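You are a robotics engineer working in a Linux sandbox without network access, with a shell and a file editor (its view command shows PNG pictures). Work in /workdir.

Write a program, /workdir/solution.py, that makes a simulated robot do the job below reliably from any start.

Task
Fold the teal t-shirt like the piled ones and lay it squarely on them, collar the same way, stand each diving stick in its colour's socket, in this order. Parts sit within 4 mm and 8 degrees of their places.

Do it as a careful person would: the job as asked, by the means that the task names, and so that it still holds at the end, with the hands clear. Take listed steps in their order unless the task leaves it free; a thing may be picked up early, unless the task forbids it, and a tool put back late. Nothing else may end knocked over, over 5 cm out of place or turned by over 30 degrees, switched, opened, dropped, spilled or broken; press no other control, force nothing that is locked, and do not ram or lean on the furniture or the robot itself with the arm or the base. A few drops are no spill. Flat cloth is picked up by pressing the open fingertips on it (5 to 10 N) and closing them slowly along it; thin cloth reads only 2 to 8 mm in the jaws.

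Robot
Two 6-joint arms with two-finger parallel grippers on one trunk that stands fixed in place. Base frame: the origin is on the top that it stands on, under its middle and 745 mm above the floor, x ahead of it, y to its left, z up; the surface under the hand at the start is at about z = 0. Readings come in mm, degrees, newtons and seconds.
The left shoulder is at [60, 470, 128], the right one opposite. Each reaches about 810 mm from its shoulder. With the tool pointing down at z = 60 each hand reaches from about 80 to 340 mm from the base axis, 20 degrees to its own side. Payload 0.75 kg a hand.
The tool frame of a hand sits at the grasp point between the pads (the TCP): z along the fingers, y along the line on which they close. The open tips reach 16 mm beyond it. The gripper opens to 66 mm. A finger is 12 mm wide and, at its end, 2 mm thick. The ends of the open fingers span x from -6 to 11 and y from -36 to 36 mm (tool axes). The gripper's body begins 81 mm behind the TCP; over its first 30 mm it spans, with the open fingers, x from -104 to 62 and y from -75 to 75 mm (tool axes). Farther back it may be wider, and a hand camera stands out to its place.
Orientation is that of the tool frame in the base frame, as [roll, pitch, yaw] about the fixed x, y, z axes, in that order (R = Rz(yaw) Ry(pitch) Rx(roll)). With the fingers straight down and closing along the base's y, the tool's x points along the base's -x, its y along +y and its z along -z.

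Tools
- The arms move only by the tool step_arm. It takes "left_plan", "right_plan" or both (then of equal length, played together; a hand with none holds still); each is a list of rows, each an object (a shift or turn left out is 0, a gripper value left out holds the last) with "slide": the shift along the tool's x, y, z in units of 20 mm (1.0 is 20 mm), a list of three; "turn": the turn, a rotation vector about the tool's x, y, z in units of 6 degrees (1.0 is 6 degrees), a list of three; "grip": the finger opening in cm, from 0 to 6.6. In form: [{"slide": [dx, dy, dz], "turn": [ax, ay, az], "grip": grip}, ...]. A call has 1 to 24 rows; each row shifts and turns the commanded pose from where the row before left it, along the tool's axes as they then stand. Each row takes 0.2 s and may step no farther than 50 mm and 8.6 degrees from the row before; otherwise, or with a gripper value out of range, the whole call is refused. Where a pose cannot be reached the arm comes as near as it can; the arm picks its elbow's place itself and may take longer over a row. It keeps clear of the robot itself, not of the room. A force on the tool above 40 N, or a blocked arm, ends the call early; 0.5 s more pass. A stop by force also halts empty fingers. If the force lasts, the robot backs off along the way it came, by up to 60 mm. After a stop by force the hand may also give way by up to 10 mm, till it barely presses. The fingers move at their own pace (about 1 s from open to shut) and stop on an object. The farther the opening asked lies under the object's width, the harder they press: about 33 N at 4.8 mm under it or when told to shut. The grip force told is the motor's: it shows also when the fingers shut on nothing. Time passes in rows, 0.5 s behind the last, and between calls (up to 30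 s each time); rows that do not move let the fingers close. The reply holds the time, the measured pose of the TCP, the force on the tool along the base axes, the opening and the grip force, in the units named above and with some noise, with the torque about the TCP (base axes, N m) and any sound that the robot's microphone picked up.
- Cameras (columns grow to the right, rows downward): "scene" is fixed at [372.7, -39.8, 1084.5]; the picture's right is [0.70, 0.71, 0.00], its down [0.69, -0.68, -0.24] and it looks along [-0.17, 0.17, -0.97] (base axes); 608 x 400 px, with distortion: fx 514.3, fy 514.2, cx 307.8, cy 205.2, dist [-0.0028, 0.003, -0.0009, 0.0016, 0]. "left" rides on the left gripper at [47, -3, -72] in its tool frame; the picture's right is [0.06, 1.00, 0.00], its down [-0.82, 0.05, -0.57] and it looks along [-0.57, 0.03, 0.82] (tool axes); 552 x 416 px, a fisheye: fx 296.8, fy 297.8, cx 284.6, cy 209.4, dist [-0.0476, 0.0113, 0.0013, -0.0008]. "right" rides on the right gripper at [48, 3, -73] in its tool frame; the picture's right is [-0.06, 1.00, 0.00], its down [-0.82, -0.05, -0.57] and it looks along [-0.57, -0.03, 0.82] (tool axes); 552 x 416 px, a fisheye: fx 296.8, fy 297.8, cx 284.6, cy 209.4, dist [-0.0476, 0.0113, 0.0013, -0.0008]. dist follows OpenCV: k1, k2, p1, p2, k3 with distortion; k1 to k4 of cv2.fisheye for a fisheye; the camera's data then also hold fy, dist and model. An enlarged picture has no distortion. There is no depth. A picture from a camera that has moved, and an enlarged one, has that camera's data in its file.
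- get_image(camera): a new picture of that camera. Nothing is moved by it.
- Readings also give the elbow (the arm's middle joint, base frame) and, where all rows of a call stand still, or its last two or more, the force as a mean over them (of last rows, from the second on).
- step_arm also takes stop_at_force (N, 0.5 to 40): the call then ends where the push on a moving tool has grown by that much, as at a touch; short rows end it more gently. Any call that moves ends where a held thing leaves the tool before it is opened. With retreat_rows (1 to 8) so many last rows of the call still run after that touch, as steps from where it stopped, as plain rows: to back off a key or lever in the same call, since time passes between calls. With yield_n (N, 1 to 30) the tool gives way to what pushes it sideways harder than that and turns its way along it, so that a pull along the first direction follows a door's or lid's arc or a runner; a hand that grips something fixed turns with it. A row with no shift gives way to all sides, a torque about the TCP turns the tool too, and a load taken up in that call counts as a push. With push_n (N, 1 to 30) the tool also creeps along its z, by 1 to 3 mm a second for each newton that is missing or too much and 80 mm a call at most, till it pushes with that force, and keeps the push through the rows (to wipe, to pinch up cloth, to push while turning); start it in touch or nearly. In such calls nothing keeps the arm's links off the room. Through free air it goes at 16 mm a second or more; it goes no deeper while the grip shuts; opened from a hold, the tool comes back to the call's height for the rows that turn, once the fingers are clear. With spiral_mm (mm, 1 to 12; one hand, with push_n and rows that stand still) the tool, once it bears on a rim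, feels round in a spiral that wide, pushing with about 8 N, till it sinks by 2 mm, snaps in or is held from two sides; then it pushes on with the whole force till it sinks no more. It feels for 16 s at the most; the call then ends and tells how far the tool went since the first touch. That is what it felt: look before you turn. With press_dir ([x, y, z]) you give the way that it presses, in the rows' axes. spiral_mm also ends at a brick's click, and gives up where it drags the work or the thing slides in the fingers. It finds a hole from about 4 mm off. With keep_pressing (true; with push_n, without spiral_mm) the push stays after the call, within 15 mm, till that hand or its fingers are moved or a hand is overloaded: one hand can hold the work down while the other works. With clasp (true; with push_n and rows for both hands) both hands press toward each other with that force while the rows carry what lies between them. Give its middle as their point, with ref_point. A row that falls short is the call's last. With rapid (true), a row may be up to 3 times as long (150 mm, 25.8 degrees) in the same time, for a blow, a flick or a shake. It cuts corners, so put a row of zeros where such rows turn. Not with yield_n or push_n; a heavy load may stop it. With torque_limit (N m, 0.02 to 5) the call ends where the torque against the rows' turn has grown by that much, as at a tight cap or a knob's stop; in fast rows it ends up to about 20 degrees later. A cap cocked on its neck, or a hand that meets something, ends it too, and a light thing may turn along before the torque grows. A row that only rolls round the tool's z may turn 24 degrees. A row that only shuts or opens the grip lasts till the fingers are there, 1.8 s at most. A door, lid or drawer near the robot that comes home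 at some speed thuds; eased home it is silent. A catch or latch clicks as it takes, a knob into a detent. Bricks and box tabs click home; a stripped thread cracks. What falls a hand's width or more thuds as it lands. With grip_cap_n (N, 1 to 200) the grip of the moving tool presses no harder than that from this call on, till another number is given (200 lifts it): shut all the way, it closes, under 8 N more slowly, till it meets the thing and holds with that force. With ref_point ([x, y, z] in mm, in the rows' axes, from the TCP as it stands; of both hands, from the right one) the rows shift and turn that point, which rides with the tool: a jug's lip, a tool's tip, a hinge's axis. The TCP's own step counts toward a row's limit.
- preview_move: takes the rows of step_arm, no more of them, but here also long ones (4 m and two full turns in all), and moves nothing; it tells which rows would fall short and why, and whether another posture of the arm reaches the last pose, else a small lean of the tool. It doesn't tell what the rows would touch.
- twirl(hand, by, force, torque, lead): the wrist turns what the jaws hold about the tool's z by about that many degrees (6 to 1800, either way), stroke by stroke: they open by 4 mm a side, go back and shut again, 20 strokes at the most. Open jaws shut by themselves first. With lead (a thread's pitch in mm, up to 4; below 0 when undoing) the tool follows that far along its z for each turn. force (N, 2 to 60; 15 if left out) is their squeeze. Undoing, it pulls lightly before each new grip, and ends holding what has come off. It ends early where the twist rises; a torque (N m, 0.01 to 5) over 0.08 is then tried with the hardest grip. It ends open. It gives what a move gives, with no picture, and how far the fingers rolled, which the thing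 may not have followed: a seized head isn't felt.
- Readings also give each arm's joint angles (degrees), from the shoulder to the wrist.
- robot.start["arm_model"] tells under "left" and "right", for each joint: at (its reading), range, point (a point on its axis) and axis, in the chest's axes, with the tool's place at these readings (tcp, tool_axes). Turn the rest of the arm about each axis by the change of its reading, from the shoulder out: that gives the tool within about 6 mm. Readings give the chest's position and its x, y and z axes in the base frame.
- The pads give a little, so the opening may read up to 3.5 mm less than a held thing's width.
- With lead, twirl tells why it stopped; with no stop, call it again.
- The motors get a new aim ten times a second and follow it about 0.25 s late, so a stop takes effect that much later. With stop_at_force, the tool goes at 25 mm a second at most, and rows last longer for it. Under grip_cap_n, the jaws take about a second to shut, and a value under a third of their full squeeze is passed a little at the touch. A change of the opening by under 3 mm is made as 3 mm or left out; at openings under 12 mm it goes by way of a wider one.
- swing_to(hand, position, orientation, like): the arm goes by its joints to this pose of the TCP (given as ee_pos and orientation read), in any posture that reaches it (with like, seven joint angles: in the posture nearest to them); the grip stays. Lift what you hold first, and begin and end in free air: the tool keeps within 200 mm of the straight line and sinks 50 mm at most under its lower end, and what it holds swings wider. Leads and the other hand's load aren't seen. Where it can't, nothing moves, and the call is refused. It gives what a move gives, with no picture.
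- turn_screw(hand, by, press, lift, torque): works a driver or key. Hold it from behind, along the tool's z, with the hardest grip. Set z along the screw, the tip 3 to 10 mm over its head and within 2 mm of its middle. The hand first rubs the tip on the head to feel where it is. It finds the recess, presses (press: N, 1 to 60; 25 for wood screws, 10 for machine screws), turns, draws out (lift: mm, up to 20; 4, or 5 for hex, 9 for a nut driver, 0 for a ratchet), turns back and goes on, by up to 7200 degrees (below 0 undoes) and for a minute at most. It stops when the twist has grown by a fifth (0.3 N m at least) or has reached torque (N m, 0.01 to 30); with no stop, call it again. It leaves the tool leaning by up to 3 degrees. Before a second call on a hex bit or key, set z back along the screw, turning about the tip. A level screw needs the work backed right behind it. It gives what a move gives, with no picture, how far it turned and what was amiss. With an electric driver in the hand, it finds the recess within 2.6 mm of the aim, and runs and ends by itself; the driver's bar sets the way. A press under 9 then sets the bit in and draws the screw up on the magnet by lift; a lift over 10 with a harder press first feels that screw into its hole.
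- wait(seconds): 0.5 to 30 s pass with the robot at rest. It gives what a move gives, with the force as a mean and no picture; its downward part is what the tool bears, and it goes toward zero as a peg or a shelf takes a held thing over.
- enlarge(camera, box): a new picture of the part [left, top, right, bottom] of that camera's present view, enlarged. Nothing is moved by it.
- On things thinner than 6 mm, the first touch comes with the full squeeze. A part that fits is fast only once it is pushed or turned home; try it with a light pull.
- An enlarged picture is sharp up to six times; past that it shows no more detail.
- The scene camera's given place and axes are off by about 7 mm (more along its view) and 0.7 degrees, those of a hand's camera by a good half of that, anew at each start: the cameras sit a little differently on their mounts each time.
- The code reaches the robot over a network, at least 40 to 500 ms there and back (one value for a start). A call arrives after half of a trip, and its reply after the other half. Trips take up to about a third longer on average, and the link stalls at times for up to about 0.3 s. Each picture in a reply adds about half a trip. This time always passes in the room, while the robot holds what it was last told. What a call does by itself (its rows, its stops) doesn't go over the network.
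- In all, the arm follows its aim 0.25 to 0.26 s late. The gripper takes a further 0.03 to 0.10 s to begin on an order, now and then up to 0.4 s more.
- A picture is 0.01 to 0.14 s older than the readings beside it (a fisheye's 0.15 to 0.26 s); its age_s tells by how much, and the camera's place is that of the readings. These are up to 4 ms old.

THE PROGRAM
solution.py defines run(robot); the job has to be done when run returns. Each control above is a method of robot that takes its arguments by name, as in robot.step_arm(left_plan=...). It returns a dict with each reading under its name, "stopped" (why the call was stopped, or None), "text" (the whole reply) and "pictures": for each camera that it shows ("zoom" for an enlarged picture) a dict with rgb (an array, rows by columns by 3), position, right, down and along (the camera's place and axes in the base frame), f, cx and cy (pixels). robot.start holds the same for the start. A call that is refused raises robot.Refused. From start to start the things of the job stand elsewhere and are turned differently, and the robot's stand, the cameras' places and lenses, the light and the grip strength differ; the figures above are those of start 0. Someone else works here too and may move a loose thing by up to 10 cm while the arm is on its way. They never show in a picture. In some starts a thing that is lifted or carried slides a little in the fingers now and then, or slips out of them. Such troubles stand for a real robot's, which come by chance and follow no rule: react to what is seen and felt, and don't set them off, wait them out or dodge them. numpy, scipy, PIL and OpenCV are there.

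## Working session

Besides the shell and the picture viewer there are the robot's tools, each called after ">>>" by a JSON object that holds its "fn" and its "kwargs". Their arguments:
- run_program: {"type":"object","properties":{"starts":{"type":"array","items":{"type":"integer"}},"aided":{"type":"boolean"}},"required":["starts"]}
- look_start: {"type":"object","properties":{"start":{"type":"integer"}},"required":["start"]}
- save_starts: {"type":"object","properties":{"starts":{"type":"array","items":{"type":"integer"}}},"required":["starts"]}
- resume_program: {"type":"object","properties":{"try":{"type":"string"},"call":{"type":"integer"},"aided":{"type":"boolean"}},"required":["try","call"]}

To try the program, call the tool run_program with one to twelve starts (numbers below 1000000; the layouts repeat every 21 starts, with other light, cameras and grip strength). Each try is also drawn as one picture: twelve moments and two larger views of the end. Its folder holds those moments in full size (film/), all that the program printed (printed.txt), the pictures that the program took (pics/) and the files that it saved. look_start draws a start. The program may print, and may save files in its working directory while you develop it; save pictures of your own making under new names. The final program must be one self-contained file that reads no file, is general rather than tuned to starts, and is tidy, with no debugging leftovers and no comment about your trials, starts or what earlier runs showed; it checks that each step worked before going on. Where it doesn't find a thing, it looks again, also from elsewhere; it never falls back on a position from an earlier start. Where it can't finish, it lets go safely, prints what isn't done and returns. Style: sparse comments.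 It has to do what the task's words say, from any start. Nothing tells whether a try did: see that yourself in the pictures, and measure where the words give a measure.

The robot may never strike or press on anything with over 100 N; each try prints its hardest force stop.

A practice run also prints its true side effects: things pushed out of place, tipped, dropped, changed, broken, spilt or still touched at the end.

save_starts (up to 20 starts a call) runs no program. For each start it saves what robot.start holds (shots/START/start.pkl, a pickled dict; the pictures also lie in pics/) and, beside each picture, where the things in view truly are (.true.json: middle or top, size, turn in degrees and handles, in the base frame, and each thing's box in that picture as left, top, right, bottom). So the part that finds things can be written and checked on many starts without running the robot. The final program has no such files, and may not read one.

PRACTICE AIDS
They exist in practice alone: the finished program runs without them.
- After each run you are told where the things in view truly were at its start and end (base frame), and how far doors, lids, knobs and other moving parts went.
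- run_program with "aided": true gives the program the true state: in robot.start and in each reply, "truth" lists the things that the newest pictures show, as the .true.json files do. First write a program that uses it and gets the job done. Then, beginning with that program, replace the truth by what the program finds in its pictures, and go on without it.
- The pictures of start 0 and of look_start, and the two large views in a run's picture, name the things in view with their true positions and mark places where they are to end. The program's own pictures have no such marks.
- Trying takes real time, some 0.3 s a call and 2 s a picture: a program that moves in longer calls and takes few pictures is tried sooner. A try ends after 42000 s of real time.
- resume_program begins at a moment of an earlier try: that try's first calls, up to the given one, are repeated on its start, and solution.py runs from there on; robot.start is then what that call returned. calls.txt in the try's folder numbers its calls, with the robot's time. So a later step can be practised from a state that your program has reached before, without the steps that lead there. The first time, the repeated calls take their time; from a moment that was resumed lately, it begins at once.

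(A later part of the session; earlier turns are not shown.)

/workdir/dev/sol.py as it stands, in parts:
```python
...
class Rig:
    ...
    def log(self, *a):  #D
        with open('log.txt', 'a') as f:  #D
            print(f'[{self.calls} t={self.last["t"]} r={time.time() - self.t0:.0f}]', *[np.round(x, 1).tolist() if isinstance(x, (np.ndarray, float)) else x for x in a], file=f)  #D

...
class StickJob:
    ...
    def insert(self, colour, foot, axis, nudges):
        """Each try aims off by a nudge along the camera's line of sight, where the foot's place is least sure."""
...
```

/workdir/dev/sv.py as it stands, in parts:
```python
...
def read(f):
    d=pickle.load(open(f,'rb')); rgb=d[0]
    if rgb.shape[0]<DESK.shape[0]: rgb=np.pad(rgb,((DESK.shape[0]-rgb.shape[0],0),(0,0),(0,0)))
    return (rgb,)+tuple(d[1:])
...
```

View /tmp/a.png

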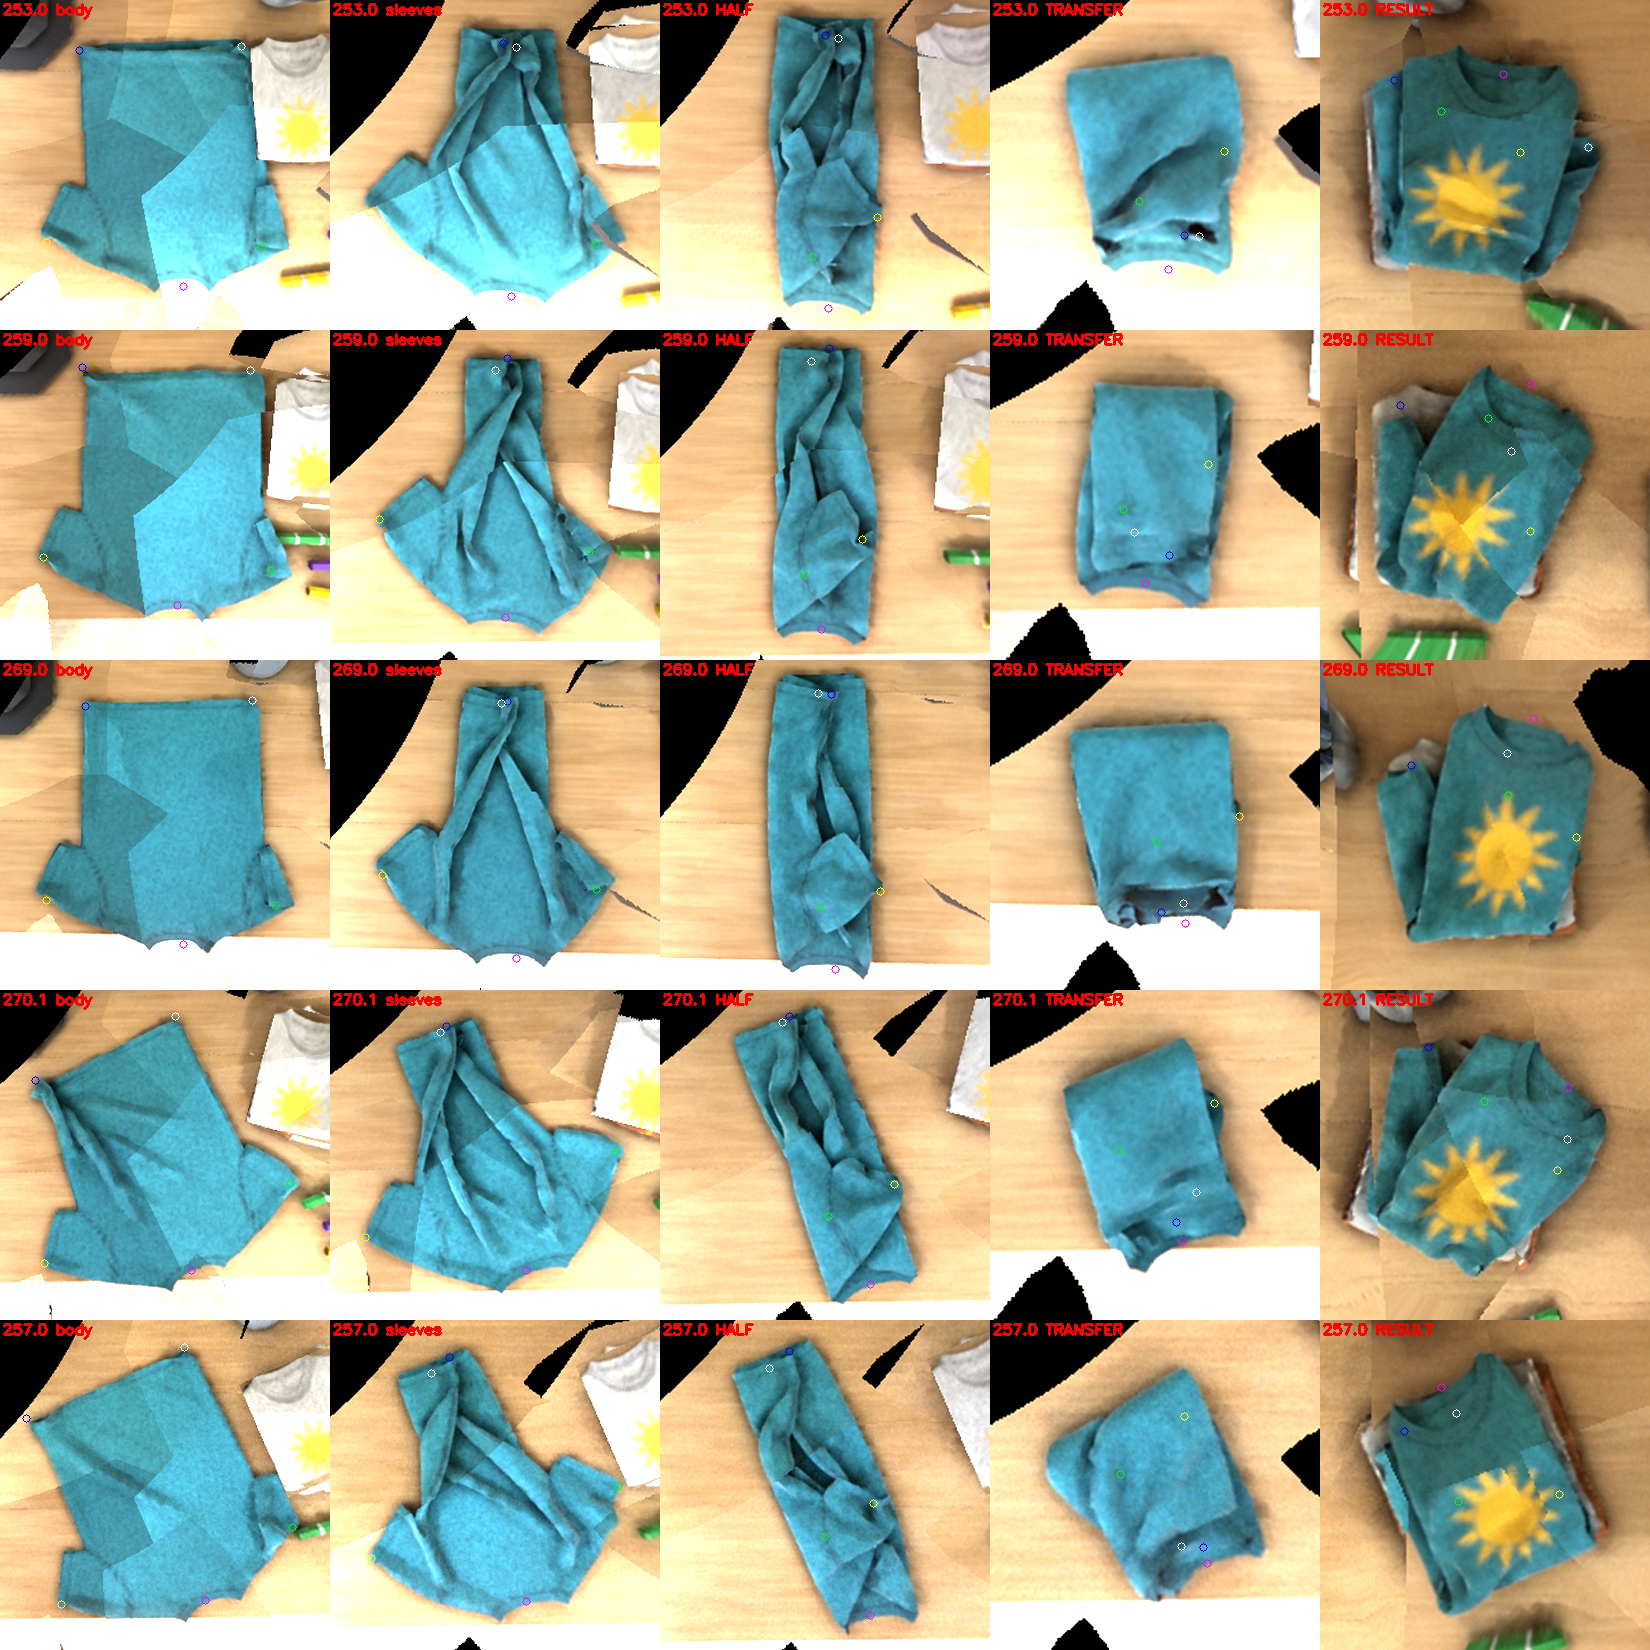

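```bash
cd /workdir/dev; cat > t_tp.py <<'EOF'
import sys,glob,re,ast; sys.path.insert(0,'/workdir/dev')
for run in sys.argv[1:]:
  for d in sorted(glob.glob(f'/workdir/runs/{run}_start*')):
    L=open(d+'/log.txt').read().splitlines(); cur=None
    for l in L:
        if '] TRANSFER' in l: cur={'l':[],'r':[],'c':[],'p':[]}
        if cur is None: continue
        m=re.search(r'\] (shut\s?\w*) ([lr]):(\[.*?\]) F(\[.*?\]) w(\S+) g(\S+)',l)
        if m: cur[m[2]].append(f"{'*' if m[1].strip()!='shut' else ''}{m[5]}/{float(m[6]):.0f}z{ast.literal_eval(m[3])[2]}")
        if '] carried' in l: cur['c'].append(','.join(f'{a}/{float(b):.0f}' for a,b in re.findall(r' w([\d.]+) g([\d.]+)',l)))
        m=re.search(r'plan (\w)\w+ cost (\S+) far (\d+) dips \[(\d+)',l)
        if m: cur['p'].append(f'{m[1]}{m[4]}')
        if '] UPSET' in l and cur['c']: print(d[-3:],'UPSET',cur); cur=None
        if '] RESULT' in l:
            x=[ast.literal_eval(x) for x in re.findall(r'\[-?[\d.]+(?:, -?[\d.]+)+\]',l)]; ang=l.split('angle')[1].split()[0]
            print(d[-3:],*cur['p'][-2:],'L',*cur['l'],'| R',*cur['r'],'|',*cur['c'],'| W',round(x[0][1]),'ang',ang); cur=None
EOF
python t_tp.py 024 025 026
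```

```text
211 l46 r57 L 7.7/15z7 | R 9.7/20z6 | 7.0/14,7.7/16 6.8/14,7.7/16 | W 188 ang 6.0
211 l46 r55 L 8.8/20z8 | R 8.1/16z5 | 7.7/18,6.2/12 7.7/18,6.4/12 | W 260 ang 10.0
212 l57 r57 L 5.5/17z22 7.5/29z12 | R 5.7/16z9 | 6.8/27,4.2/33 6.8/28,4.2/33 | W 218 ang -11.5
213 l65 r57 L 7.0/24z6 | R 7.4/20z7 | 6.3/21,7.0/19 6.3/22,7.0/19 | W 237 ang 17.0
214 l60 r57 L 7.3/22z7 | R 8.1/19z6 | 6.8/22,7.0/16 6.8/21,7.0/16 | W 247 ang -6.5
214 l65 r60 L 7.0/21z7 | R 6.2/21z5 | 6.8/20,5.1/18 6.8/20,5.1/18 | W 226 ang 10.0
217 l46 r57 L 7.3/21z4 | R 7.9/26z6 | 6.6/20,7.3/24 6.6/20,7.3/24 | W 227 ang -2.0
219 l50 r55 L 11.8/20z14 | R 10.9/20z7 | 10.3/17,8.2/15 10.3/17,8.5/15 | W 215 ang 5.5
220 l54 r55 L 8.2/19z15 | R 9.0/21z6 | 7.6/18,7.6/20 7.6/18,7.6/20 | W 227 ang -11.0
221 l46 r55 L 7.9/16z2 | R 9.1/20z4 | 7.0/14,8.4/20 7.0/14,8.5/20 | W 176 ang 6.5
221 l46 r57 L 9.1/20z2 | R 8.6/15z6 | 7.4/18,7.4/12 7.4/17,7.6/12 | W 183 ang -1.0
222 l57 r57 L 7.0/4z25 | R 8.8/23z6 | 6.6/4,7.5/22 6.5/3,7.3/21 | W 238 ang 8.5
224 l65 r57 L 6.5/9z5 | R 8.4/22z6 | 3.8/23,7.3/19 3.5/22,7.3/20 | W 244 ang 19.0
227 l46 r57 L 7.8/19z4 | R 8.8/33z7 | 6.8/15,7.5/29 6.5/15,7.3/29 | W 191 ang 5.5
227 l55 r65 L 8.6/33z4 | R 7.5/24z9 | 7.8/31,6.8/21 7.8/30,6.5/19 | W 196 ang 0.5
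230 l55 r54 L 7.9/16z4 | R 7.9/21z9 | 7.2/14,6.8/19 6.8/14,6.8/19 | W 211 ang 13.0
231 l55 r54 L 7.2/28z6 | R 8.4/26z9 | 6.6/25,7.2/22 6.6/26,7.2/22 | W 204 ang 1.5
236 l46 r50 L 7.0/22z11 | R 9.4/32z8 | 6.8/21,8.3/29 6.8/22,8.2/29 | W 177 ang 1.0
237 l51 r55 L 9.6/33z13 | R 8.0/22z5 | 8.8/30,7.2/18 8.8/30,6.8/17 | W 198 ang -10.5
237 l46 r57 L 6.8/27z13 | R 7.6/25z6 | 6.4/25,6.8/22 6.4/25,6.8/22 | W 240 ang -6.0
239 l55 r55 L 7.7/23z4 | R 8.2/31z10 | 6.7/19,7.4/29 6.7/19,7.4/28 | W 229 ang -7.5
239 l65 r65 L 7.9/32z5 | R 4.1/18z10 6.0/25z10 | 6.7/28,5.3/22 6.7/27,5.3/23 | W 208 ang -14.0
241 l51 r57 L 6.8/22z20 | R 8.2/29z8 | 6.3/21,7.3/27 6.3/20,7.2/26 | W 171 ang 6.5
243 l57 r57 L 9.4/22z17 | R 8.8/22z8 | 8.9/21,8.2/20 8.8/20,8.2/21 | W 235 ang 15.0
244 l65 r57 L 7.6/20z4 | R 8.2/24z6 | 6.8/18,7.0/22 6.7/18,7.0/21 | W 206 ang 5.0
246 l50 r65 L 7.1/21z2 | R 5.8/24z7 6.8/19z7 | 7.0/19,5.3/33 6.8/20,5.3/33 | W 187 ang 9.5
250 l59 r55 L 7.3/17z2 | R 9.6/21z8 | 6.5/16,7.8/18 6.5/16,7.8/17 | W 200 ang -1.5
250 l43 r55 L 9.1/21z5 | R 10.9/21z10 | 8.1/19,9.1/19 8.1/19,9.1/19 | W 224 ang 8.5
251 l60 r60 L 7.4/22z4 | R 7.8/16z8 *7.8/15z9 | 6.6/20,7.0/14 6.6/21,7.0/15 | W 224 ang -2.0
252 l55 r55 L 7.8/28z5 | R 7.5/29z10 | 7.0/25,6.7/27 7.0/25,6.6/26 | W 206 ang -7.0
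252 l55 r54 L 7.0/30z5 | R 8.0/22z9 | 6.4/28,7.0/19 6.4/28,7.0/19 | W 193 ang -5.5
253 l65 r55 L 6.6/26z6 | R 12.9/4z10 *7.2/21z10 | 6.0/24,5.1/33 6.0/24,5.4/33 | W 238 ang -10.0
254 l57 r57 L 5.4/24z16 6.8/24z9 | R 7.5/24z5 | 6.5/22,6.8/21 6.5/21,6.8/20 | W 264 ang -22.0
254 l50 r57 L 8.8/33z14 | R 10.2/31z7 | 8.2/31,8.8/26 8.2/30,8.8/27 | W 159 ang -6.0
255 l57 r65 L 6.5/17z4 6.1/18z4 | R 10.3/32z8 | 4.9/33,8.7/27 4.9/32,8.7/27 | W 216 ang -1.0
257 l50 r55 L 7.0/24z6 | R 8.4/28z5 | 6.6/23,7.2/25 6.6/23,7.3/25 | W 178 ang 3.5
259 l57 r57 L 8.4/24z5 | R 7.3/16z9 | 7.3/22,5.2/29 7.3/21,5.2/29 | W 204 ang -22.0
259 l65 r65 L 8.4/28z4 | R 12.2/27z10 | 7.3/27,9.4/19 7.3/26,9.4/20 | W 237 ang 8.5
261 UPSET {'l': ['8.1/26z10'], 'r': ['7.6/21z9'], 'c': ['7.8/25,7.3/19'], 'p': ['l57', 'r50', 'l57', 'r50', 'l57', 'r50', 'l57', 'r50']}
263 l46 r57 L 6.2/22z3 4.7/33z6 6.2/14z7 | R 8.1/30z8 | 5.3/33,7.4/28 5.3/33,7.4/28 | W 174 ang 2.5
264 l48 r57 L 7.5/26z22 | R 8.1/24z8 | 6.9/24,6.9/21 6.6/23,7.2/21 | W 233 ang 9.0
264 l46 r57 L 7.5/26z24 | R 9.0/33z8 | 6.9/24,7.5/28 6.9/24,7.5/29 | W 200 ang 7.0
266 l65 r65 L 7.4/21z5 | R 8.1/26z8 | 6.3/18,7.8/24 6.3/18,7.8/24 | W 232 ang 8.0
269 l57 r57 L 9.0/22z6 | R 6.7/18z7 | 8.0/20,5.7/16 7.8/20,5.0/15 | W 219 ang -19.0
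270 l43 r49 L 13.2/33z15 | R 11.0/34z10 | 11.5/30,9.5/30 11.2/28,9.5/31 | W 180 ang 3.5
270 l57 r57 L 7.8/21z5 | R 7.5/18z13 | 7.0/19,6.0/14 7.0/19,5.2/33 | W 229 ang -30.0
```

```bash
cd /workdir/runs/026_start269; ls | grep -v "^[sv][0-9]" ; ls film pics | head -30; grep -n "TRANSFER" -A26 log.txt | cut -c1-330 | head -30; sed -n 175,184p calls.txt | cut -c1-400
```

```text
calls.txt
film
film.png
log.txt
pics
printed.txt
solution.py
film:
00_0s.png
01_26s.png
02_95s.png
03_123s.png
04_180s.png
05_227s.png
06_316s.png
07_399s.png
08_551s.png
09_678s.png
10_887s.png
11_968s.png

pics:
000_left.json
000_left.png
000_right.json
000_right.png
000_scene.json
000_scene.png
003_left.json
003_left.png
006_left.json
006_left.png
008_left.json
008_left.png
011_left.json
011_left.png
013_left.json
119:[167 t=323.4 r=4020] TRANSFER size 217.6 163.4 angle 7.5
120-[167 t=323.4 r=4021]   plan left cost 39.3 far 641 dips [57, 50, 50, 50, 37, 37, 40, 55, 70, 62, 62, 62, 50, 50, 39, 39, 46, 46, 46, 46, 46, 49] trail 38
121-[167 t=323.4 r=4022]   plan right cost 62.0 far 378 dips [57, 62, 62, 70, 70, 70, 70, 70, 70, 70, 70, 50, 37, 19, 8, 8, 19, 37, 50, 50, 50, 50] trail 25
122-[167 t=323.4 r=4023]   plan left cost 38.5 far 641 dips [57, 50, 50, 50, 37, 37, 40, 55, 70, 62, 62, 62, 50, 50, 39, 46, 46, 46, 46, 46, 46, 49] trail 38
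123-[167 t=323.4 r=4024]   plan right cost 58.2 far 378 dips [57, 62, 62, 70, 70, 70, 70, 70, 70, 70, 70, 50, 37, 19, 9, 23, 37, 50, 50, 50, 50, 50] trail 25
124-[167 t=323.4 r=4026]   plan left cost 37.0 far 641 dips [57, 50, 50, 50, 37, 37, 40, 55, 70, 62, 62, 62, 46, 46, 46, 46, 46, 46, 46, 46, 46, 49] trail 38
125-[167 t=323.4 r=4027]   plan right cost 49.7 far 378 dips [57, 62, 62, 70, 70, 70, 70, 70, 70, 70, 70, 50, 37, 19, 19, 19, 37, 50, 50, 50, 50, 50] trail 25
126-[167 t=323.4 r=4027]   grips [-186.3, -195.8] [55.2, -58.8] free [180.3, 189.8] costs [101.3, 121.7, 136.7]
127-[167 t=323.4 r=4028]   plan left cost 39.3 far 641 dips [57, 50, 50, 50, 37, 37, 40, 55, 70, 62, 62, 62, 50, 50, 39, 39, 46, 46, 46, 46, 46, 49] trail 38
128-[167 t=323.4 r=4029]   plan right cost 62.0 far 378 dips [57, 62, 62, 70, 70, 70, 70, 70, 70, 70, 70, 50, 37, 19, 8, 8, 19, 37, 50, 50, 50, 50] trail 25
129-[169 t=334.8 r=4058]   hover right [36.3, 37.2, 44.8] edge off 4.0 shift [-2.1, -1.1]
130-[171 t=338.7 r=4069]   hover left [-6.1, 46.0, 128.6] edge off -2.0 shift [2.1, -5.1]
131-[172 t=340.2 r=4086]    want left [340.4, -112.4, 16.5] at [341.6, -112.9, 15.9]
132-[173 t=343.1 r=4212] shut l:[346, -119, 6] F[-1, 3, 8] w9.0 g22.3 
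133-[173 t=343.1 r=4212]    want right [342.3, -222.7, 16.5] at [343.3, -223.4, 17.2]
134-[174 t=345.6 r=4358] shut r:[350, -215, 7] F[-2, -2, 12] w6.7 g18.3 
135-[176 t=355.2 r=4838] carried l:[-44, 242, 212] F[4, -12, 5] w8.0 g20.1 r:[-38, 136, 206] F[-1, 6, 2] w5.7 g16.3 
136-[177 t=356.1 r=4880]    goal [-48.3, 246.3, 207.3] [-44.6, 132.3, 216.8] off [1.3, -1.4, -0.0] [2.7, 3.4, -15.5]
137-[178 t=360.2 r=5122] carried l:[160, 252, 66] F[-6, 2, 0] w7.8 g20.2 r:[173, 146, 82] F[-7, -16, -2] w5.0 g14.6 
138-[179 t=361.1 r=5181]    goal [170.7, 253.4, 66.0] [183.8, 139.7, 66.0] off [-1.9, -0.9, 0.5] [-4.1, 1.9, 3.0]
139-[189 t=380.6 r=5320] survey left 3 area 39004 cut 0
140-[190 t=382.4 r=5324] RESULT size [248.1, 218.8] overhang far,left,near,right [-2.8, 25.5, 8.9, 5.8] angle -19.0 shape l,w,fill,collar,turn,sun,crease [86.8, 135.4, 156.3, 106.2, 36.9, 151.7, 115.6] place [196.2, 12.8, 237.5] 4.1762013
141-[190 t=382.4 r=5324]    TRUE {'name': 'teal t-shirt', 'centre': [109.0, 211.0, 56.0], 'corners': [[-17.0, 288.0, 16.0], [36.0, 94.0, 43.0], [207.0, 123.0, 70.0], [198.0, 269.0, 56.0]], 'top_z': 86.0, 'own_corners': [[30.0, 120.0, 52.0], [17.0, 219.0, 47.0], [61.0, 220.0, 72.0], [104.0, 290.0, 38.0]], 'lies_open': 0.28, 'neck
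142-[192 t=385.9 r=5334] oblique
143-[192 t=385.9 r=5334] oblique
144-[193 t=389.4 r=5342] ATTEMPT 1
145-[193 t=389.4 r=5342] DRAW OUT right [14.7, 296.7] 130.1 lead [-18.1, 297.1] collar 4.1762013 [18, 148] over True flipped False
175 351.2 s step_arm
176 355.2 s step_arm
177 356.1 s step_arm
178 360.2 s step_arm
179 361.1 s step_arm
180 362.4 s step_arm
181 363.9 s step_arm
182 368.2 s step_arm
183 373.1 s step_arm
184 373.3 s get_image
```

```bash
cd /workdir; ls; ls dev dev/src; wc -l dev/src/*.py
```

```text
dev
pics
runs
shots
solution.py
start0
dev:
__pycache__
build.py
calan.py
calan2.py
calan3.py
colan.py
colan2.py
d1.py
e23.py
ed.py
exp009.py
fake.py
fake2.py
fake3.py
heap.py
lib.py
m0.png
m1.png
m2.png
m3.png
mont.py
obl.py
p1.py
pinches.py
res.py
seq.py
sol.py
solution_012.py
src
src_012
src_013
src_015
src_016
src_018
src_021
src_022
src_023
src_024
src_025
src_026
stage.py
stage2.py
stk.py
strip.py
sv.py
t.png
t1.png
t2.png
t_att.py
t_cal.py
t_chk.py
t_chk2.py
t_col.py
t_col2.py
t_edge.py
t_edge2.py
t_fetch.py
t_flat.py
t_foot.py
t_h2.py
t_h3.py
t_h4.py
t_hand.py
t_hem.py
t_judge.py
t_lane.py
t_low.py
t_per.py
t_pile.py
t_pile2.py
t_plan.py
t_prof.py
t_rd.py
t_scoop.py
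t_seat.py
t_seq.py
t_sk.py
t_sp.py
t_stage.py
t_stick.py
t_sun.py
t_sw.py
t_tail.py
t_tail2.py
t_tp.py
t_tpl.py
t_tpl2.py
t_tpl3.py
t_tr.py
t_x.py
tile.py
top.py
tv.py
vt.py
x_cloth.py
x_fake.py
x_grip.py
x_par.py
x_probe.py
x_sticks.py

dev/src:
a_core.py
b_marks.py
c_sight.py
d_cloth.py
e_shirt.py
f_sticks.py
z_main.py
   486 dev/src/a_core.py
   131 dev/src/b_marks.py
   238 dev/src/c_sight.py
   209 dev/src/d_cloth.py
   470 dev/src/e_shirt.py
   346 dev/src/f_sticks.py
    31 dev/src/z_main.py
  1911 total
```

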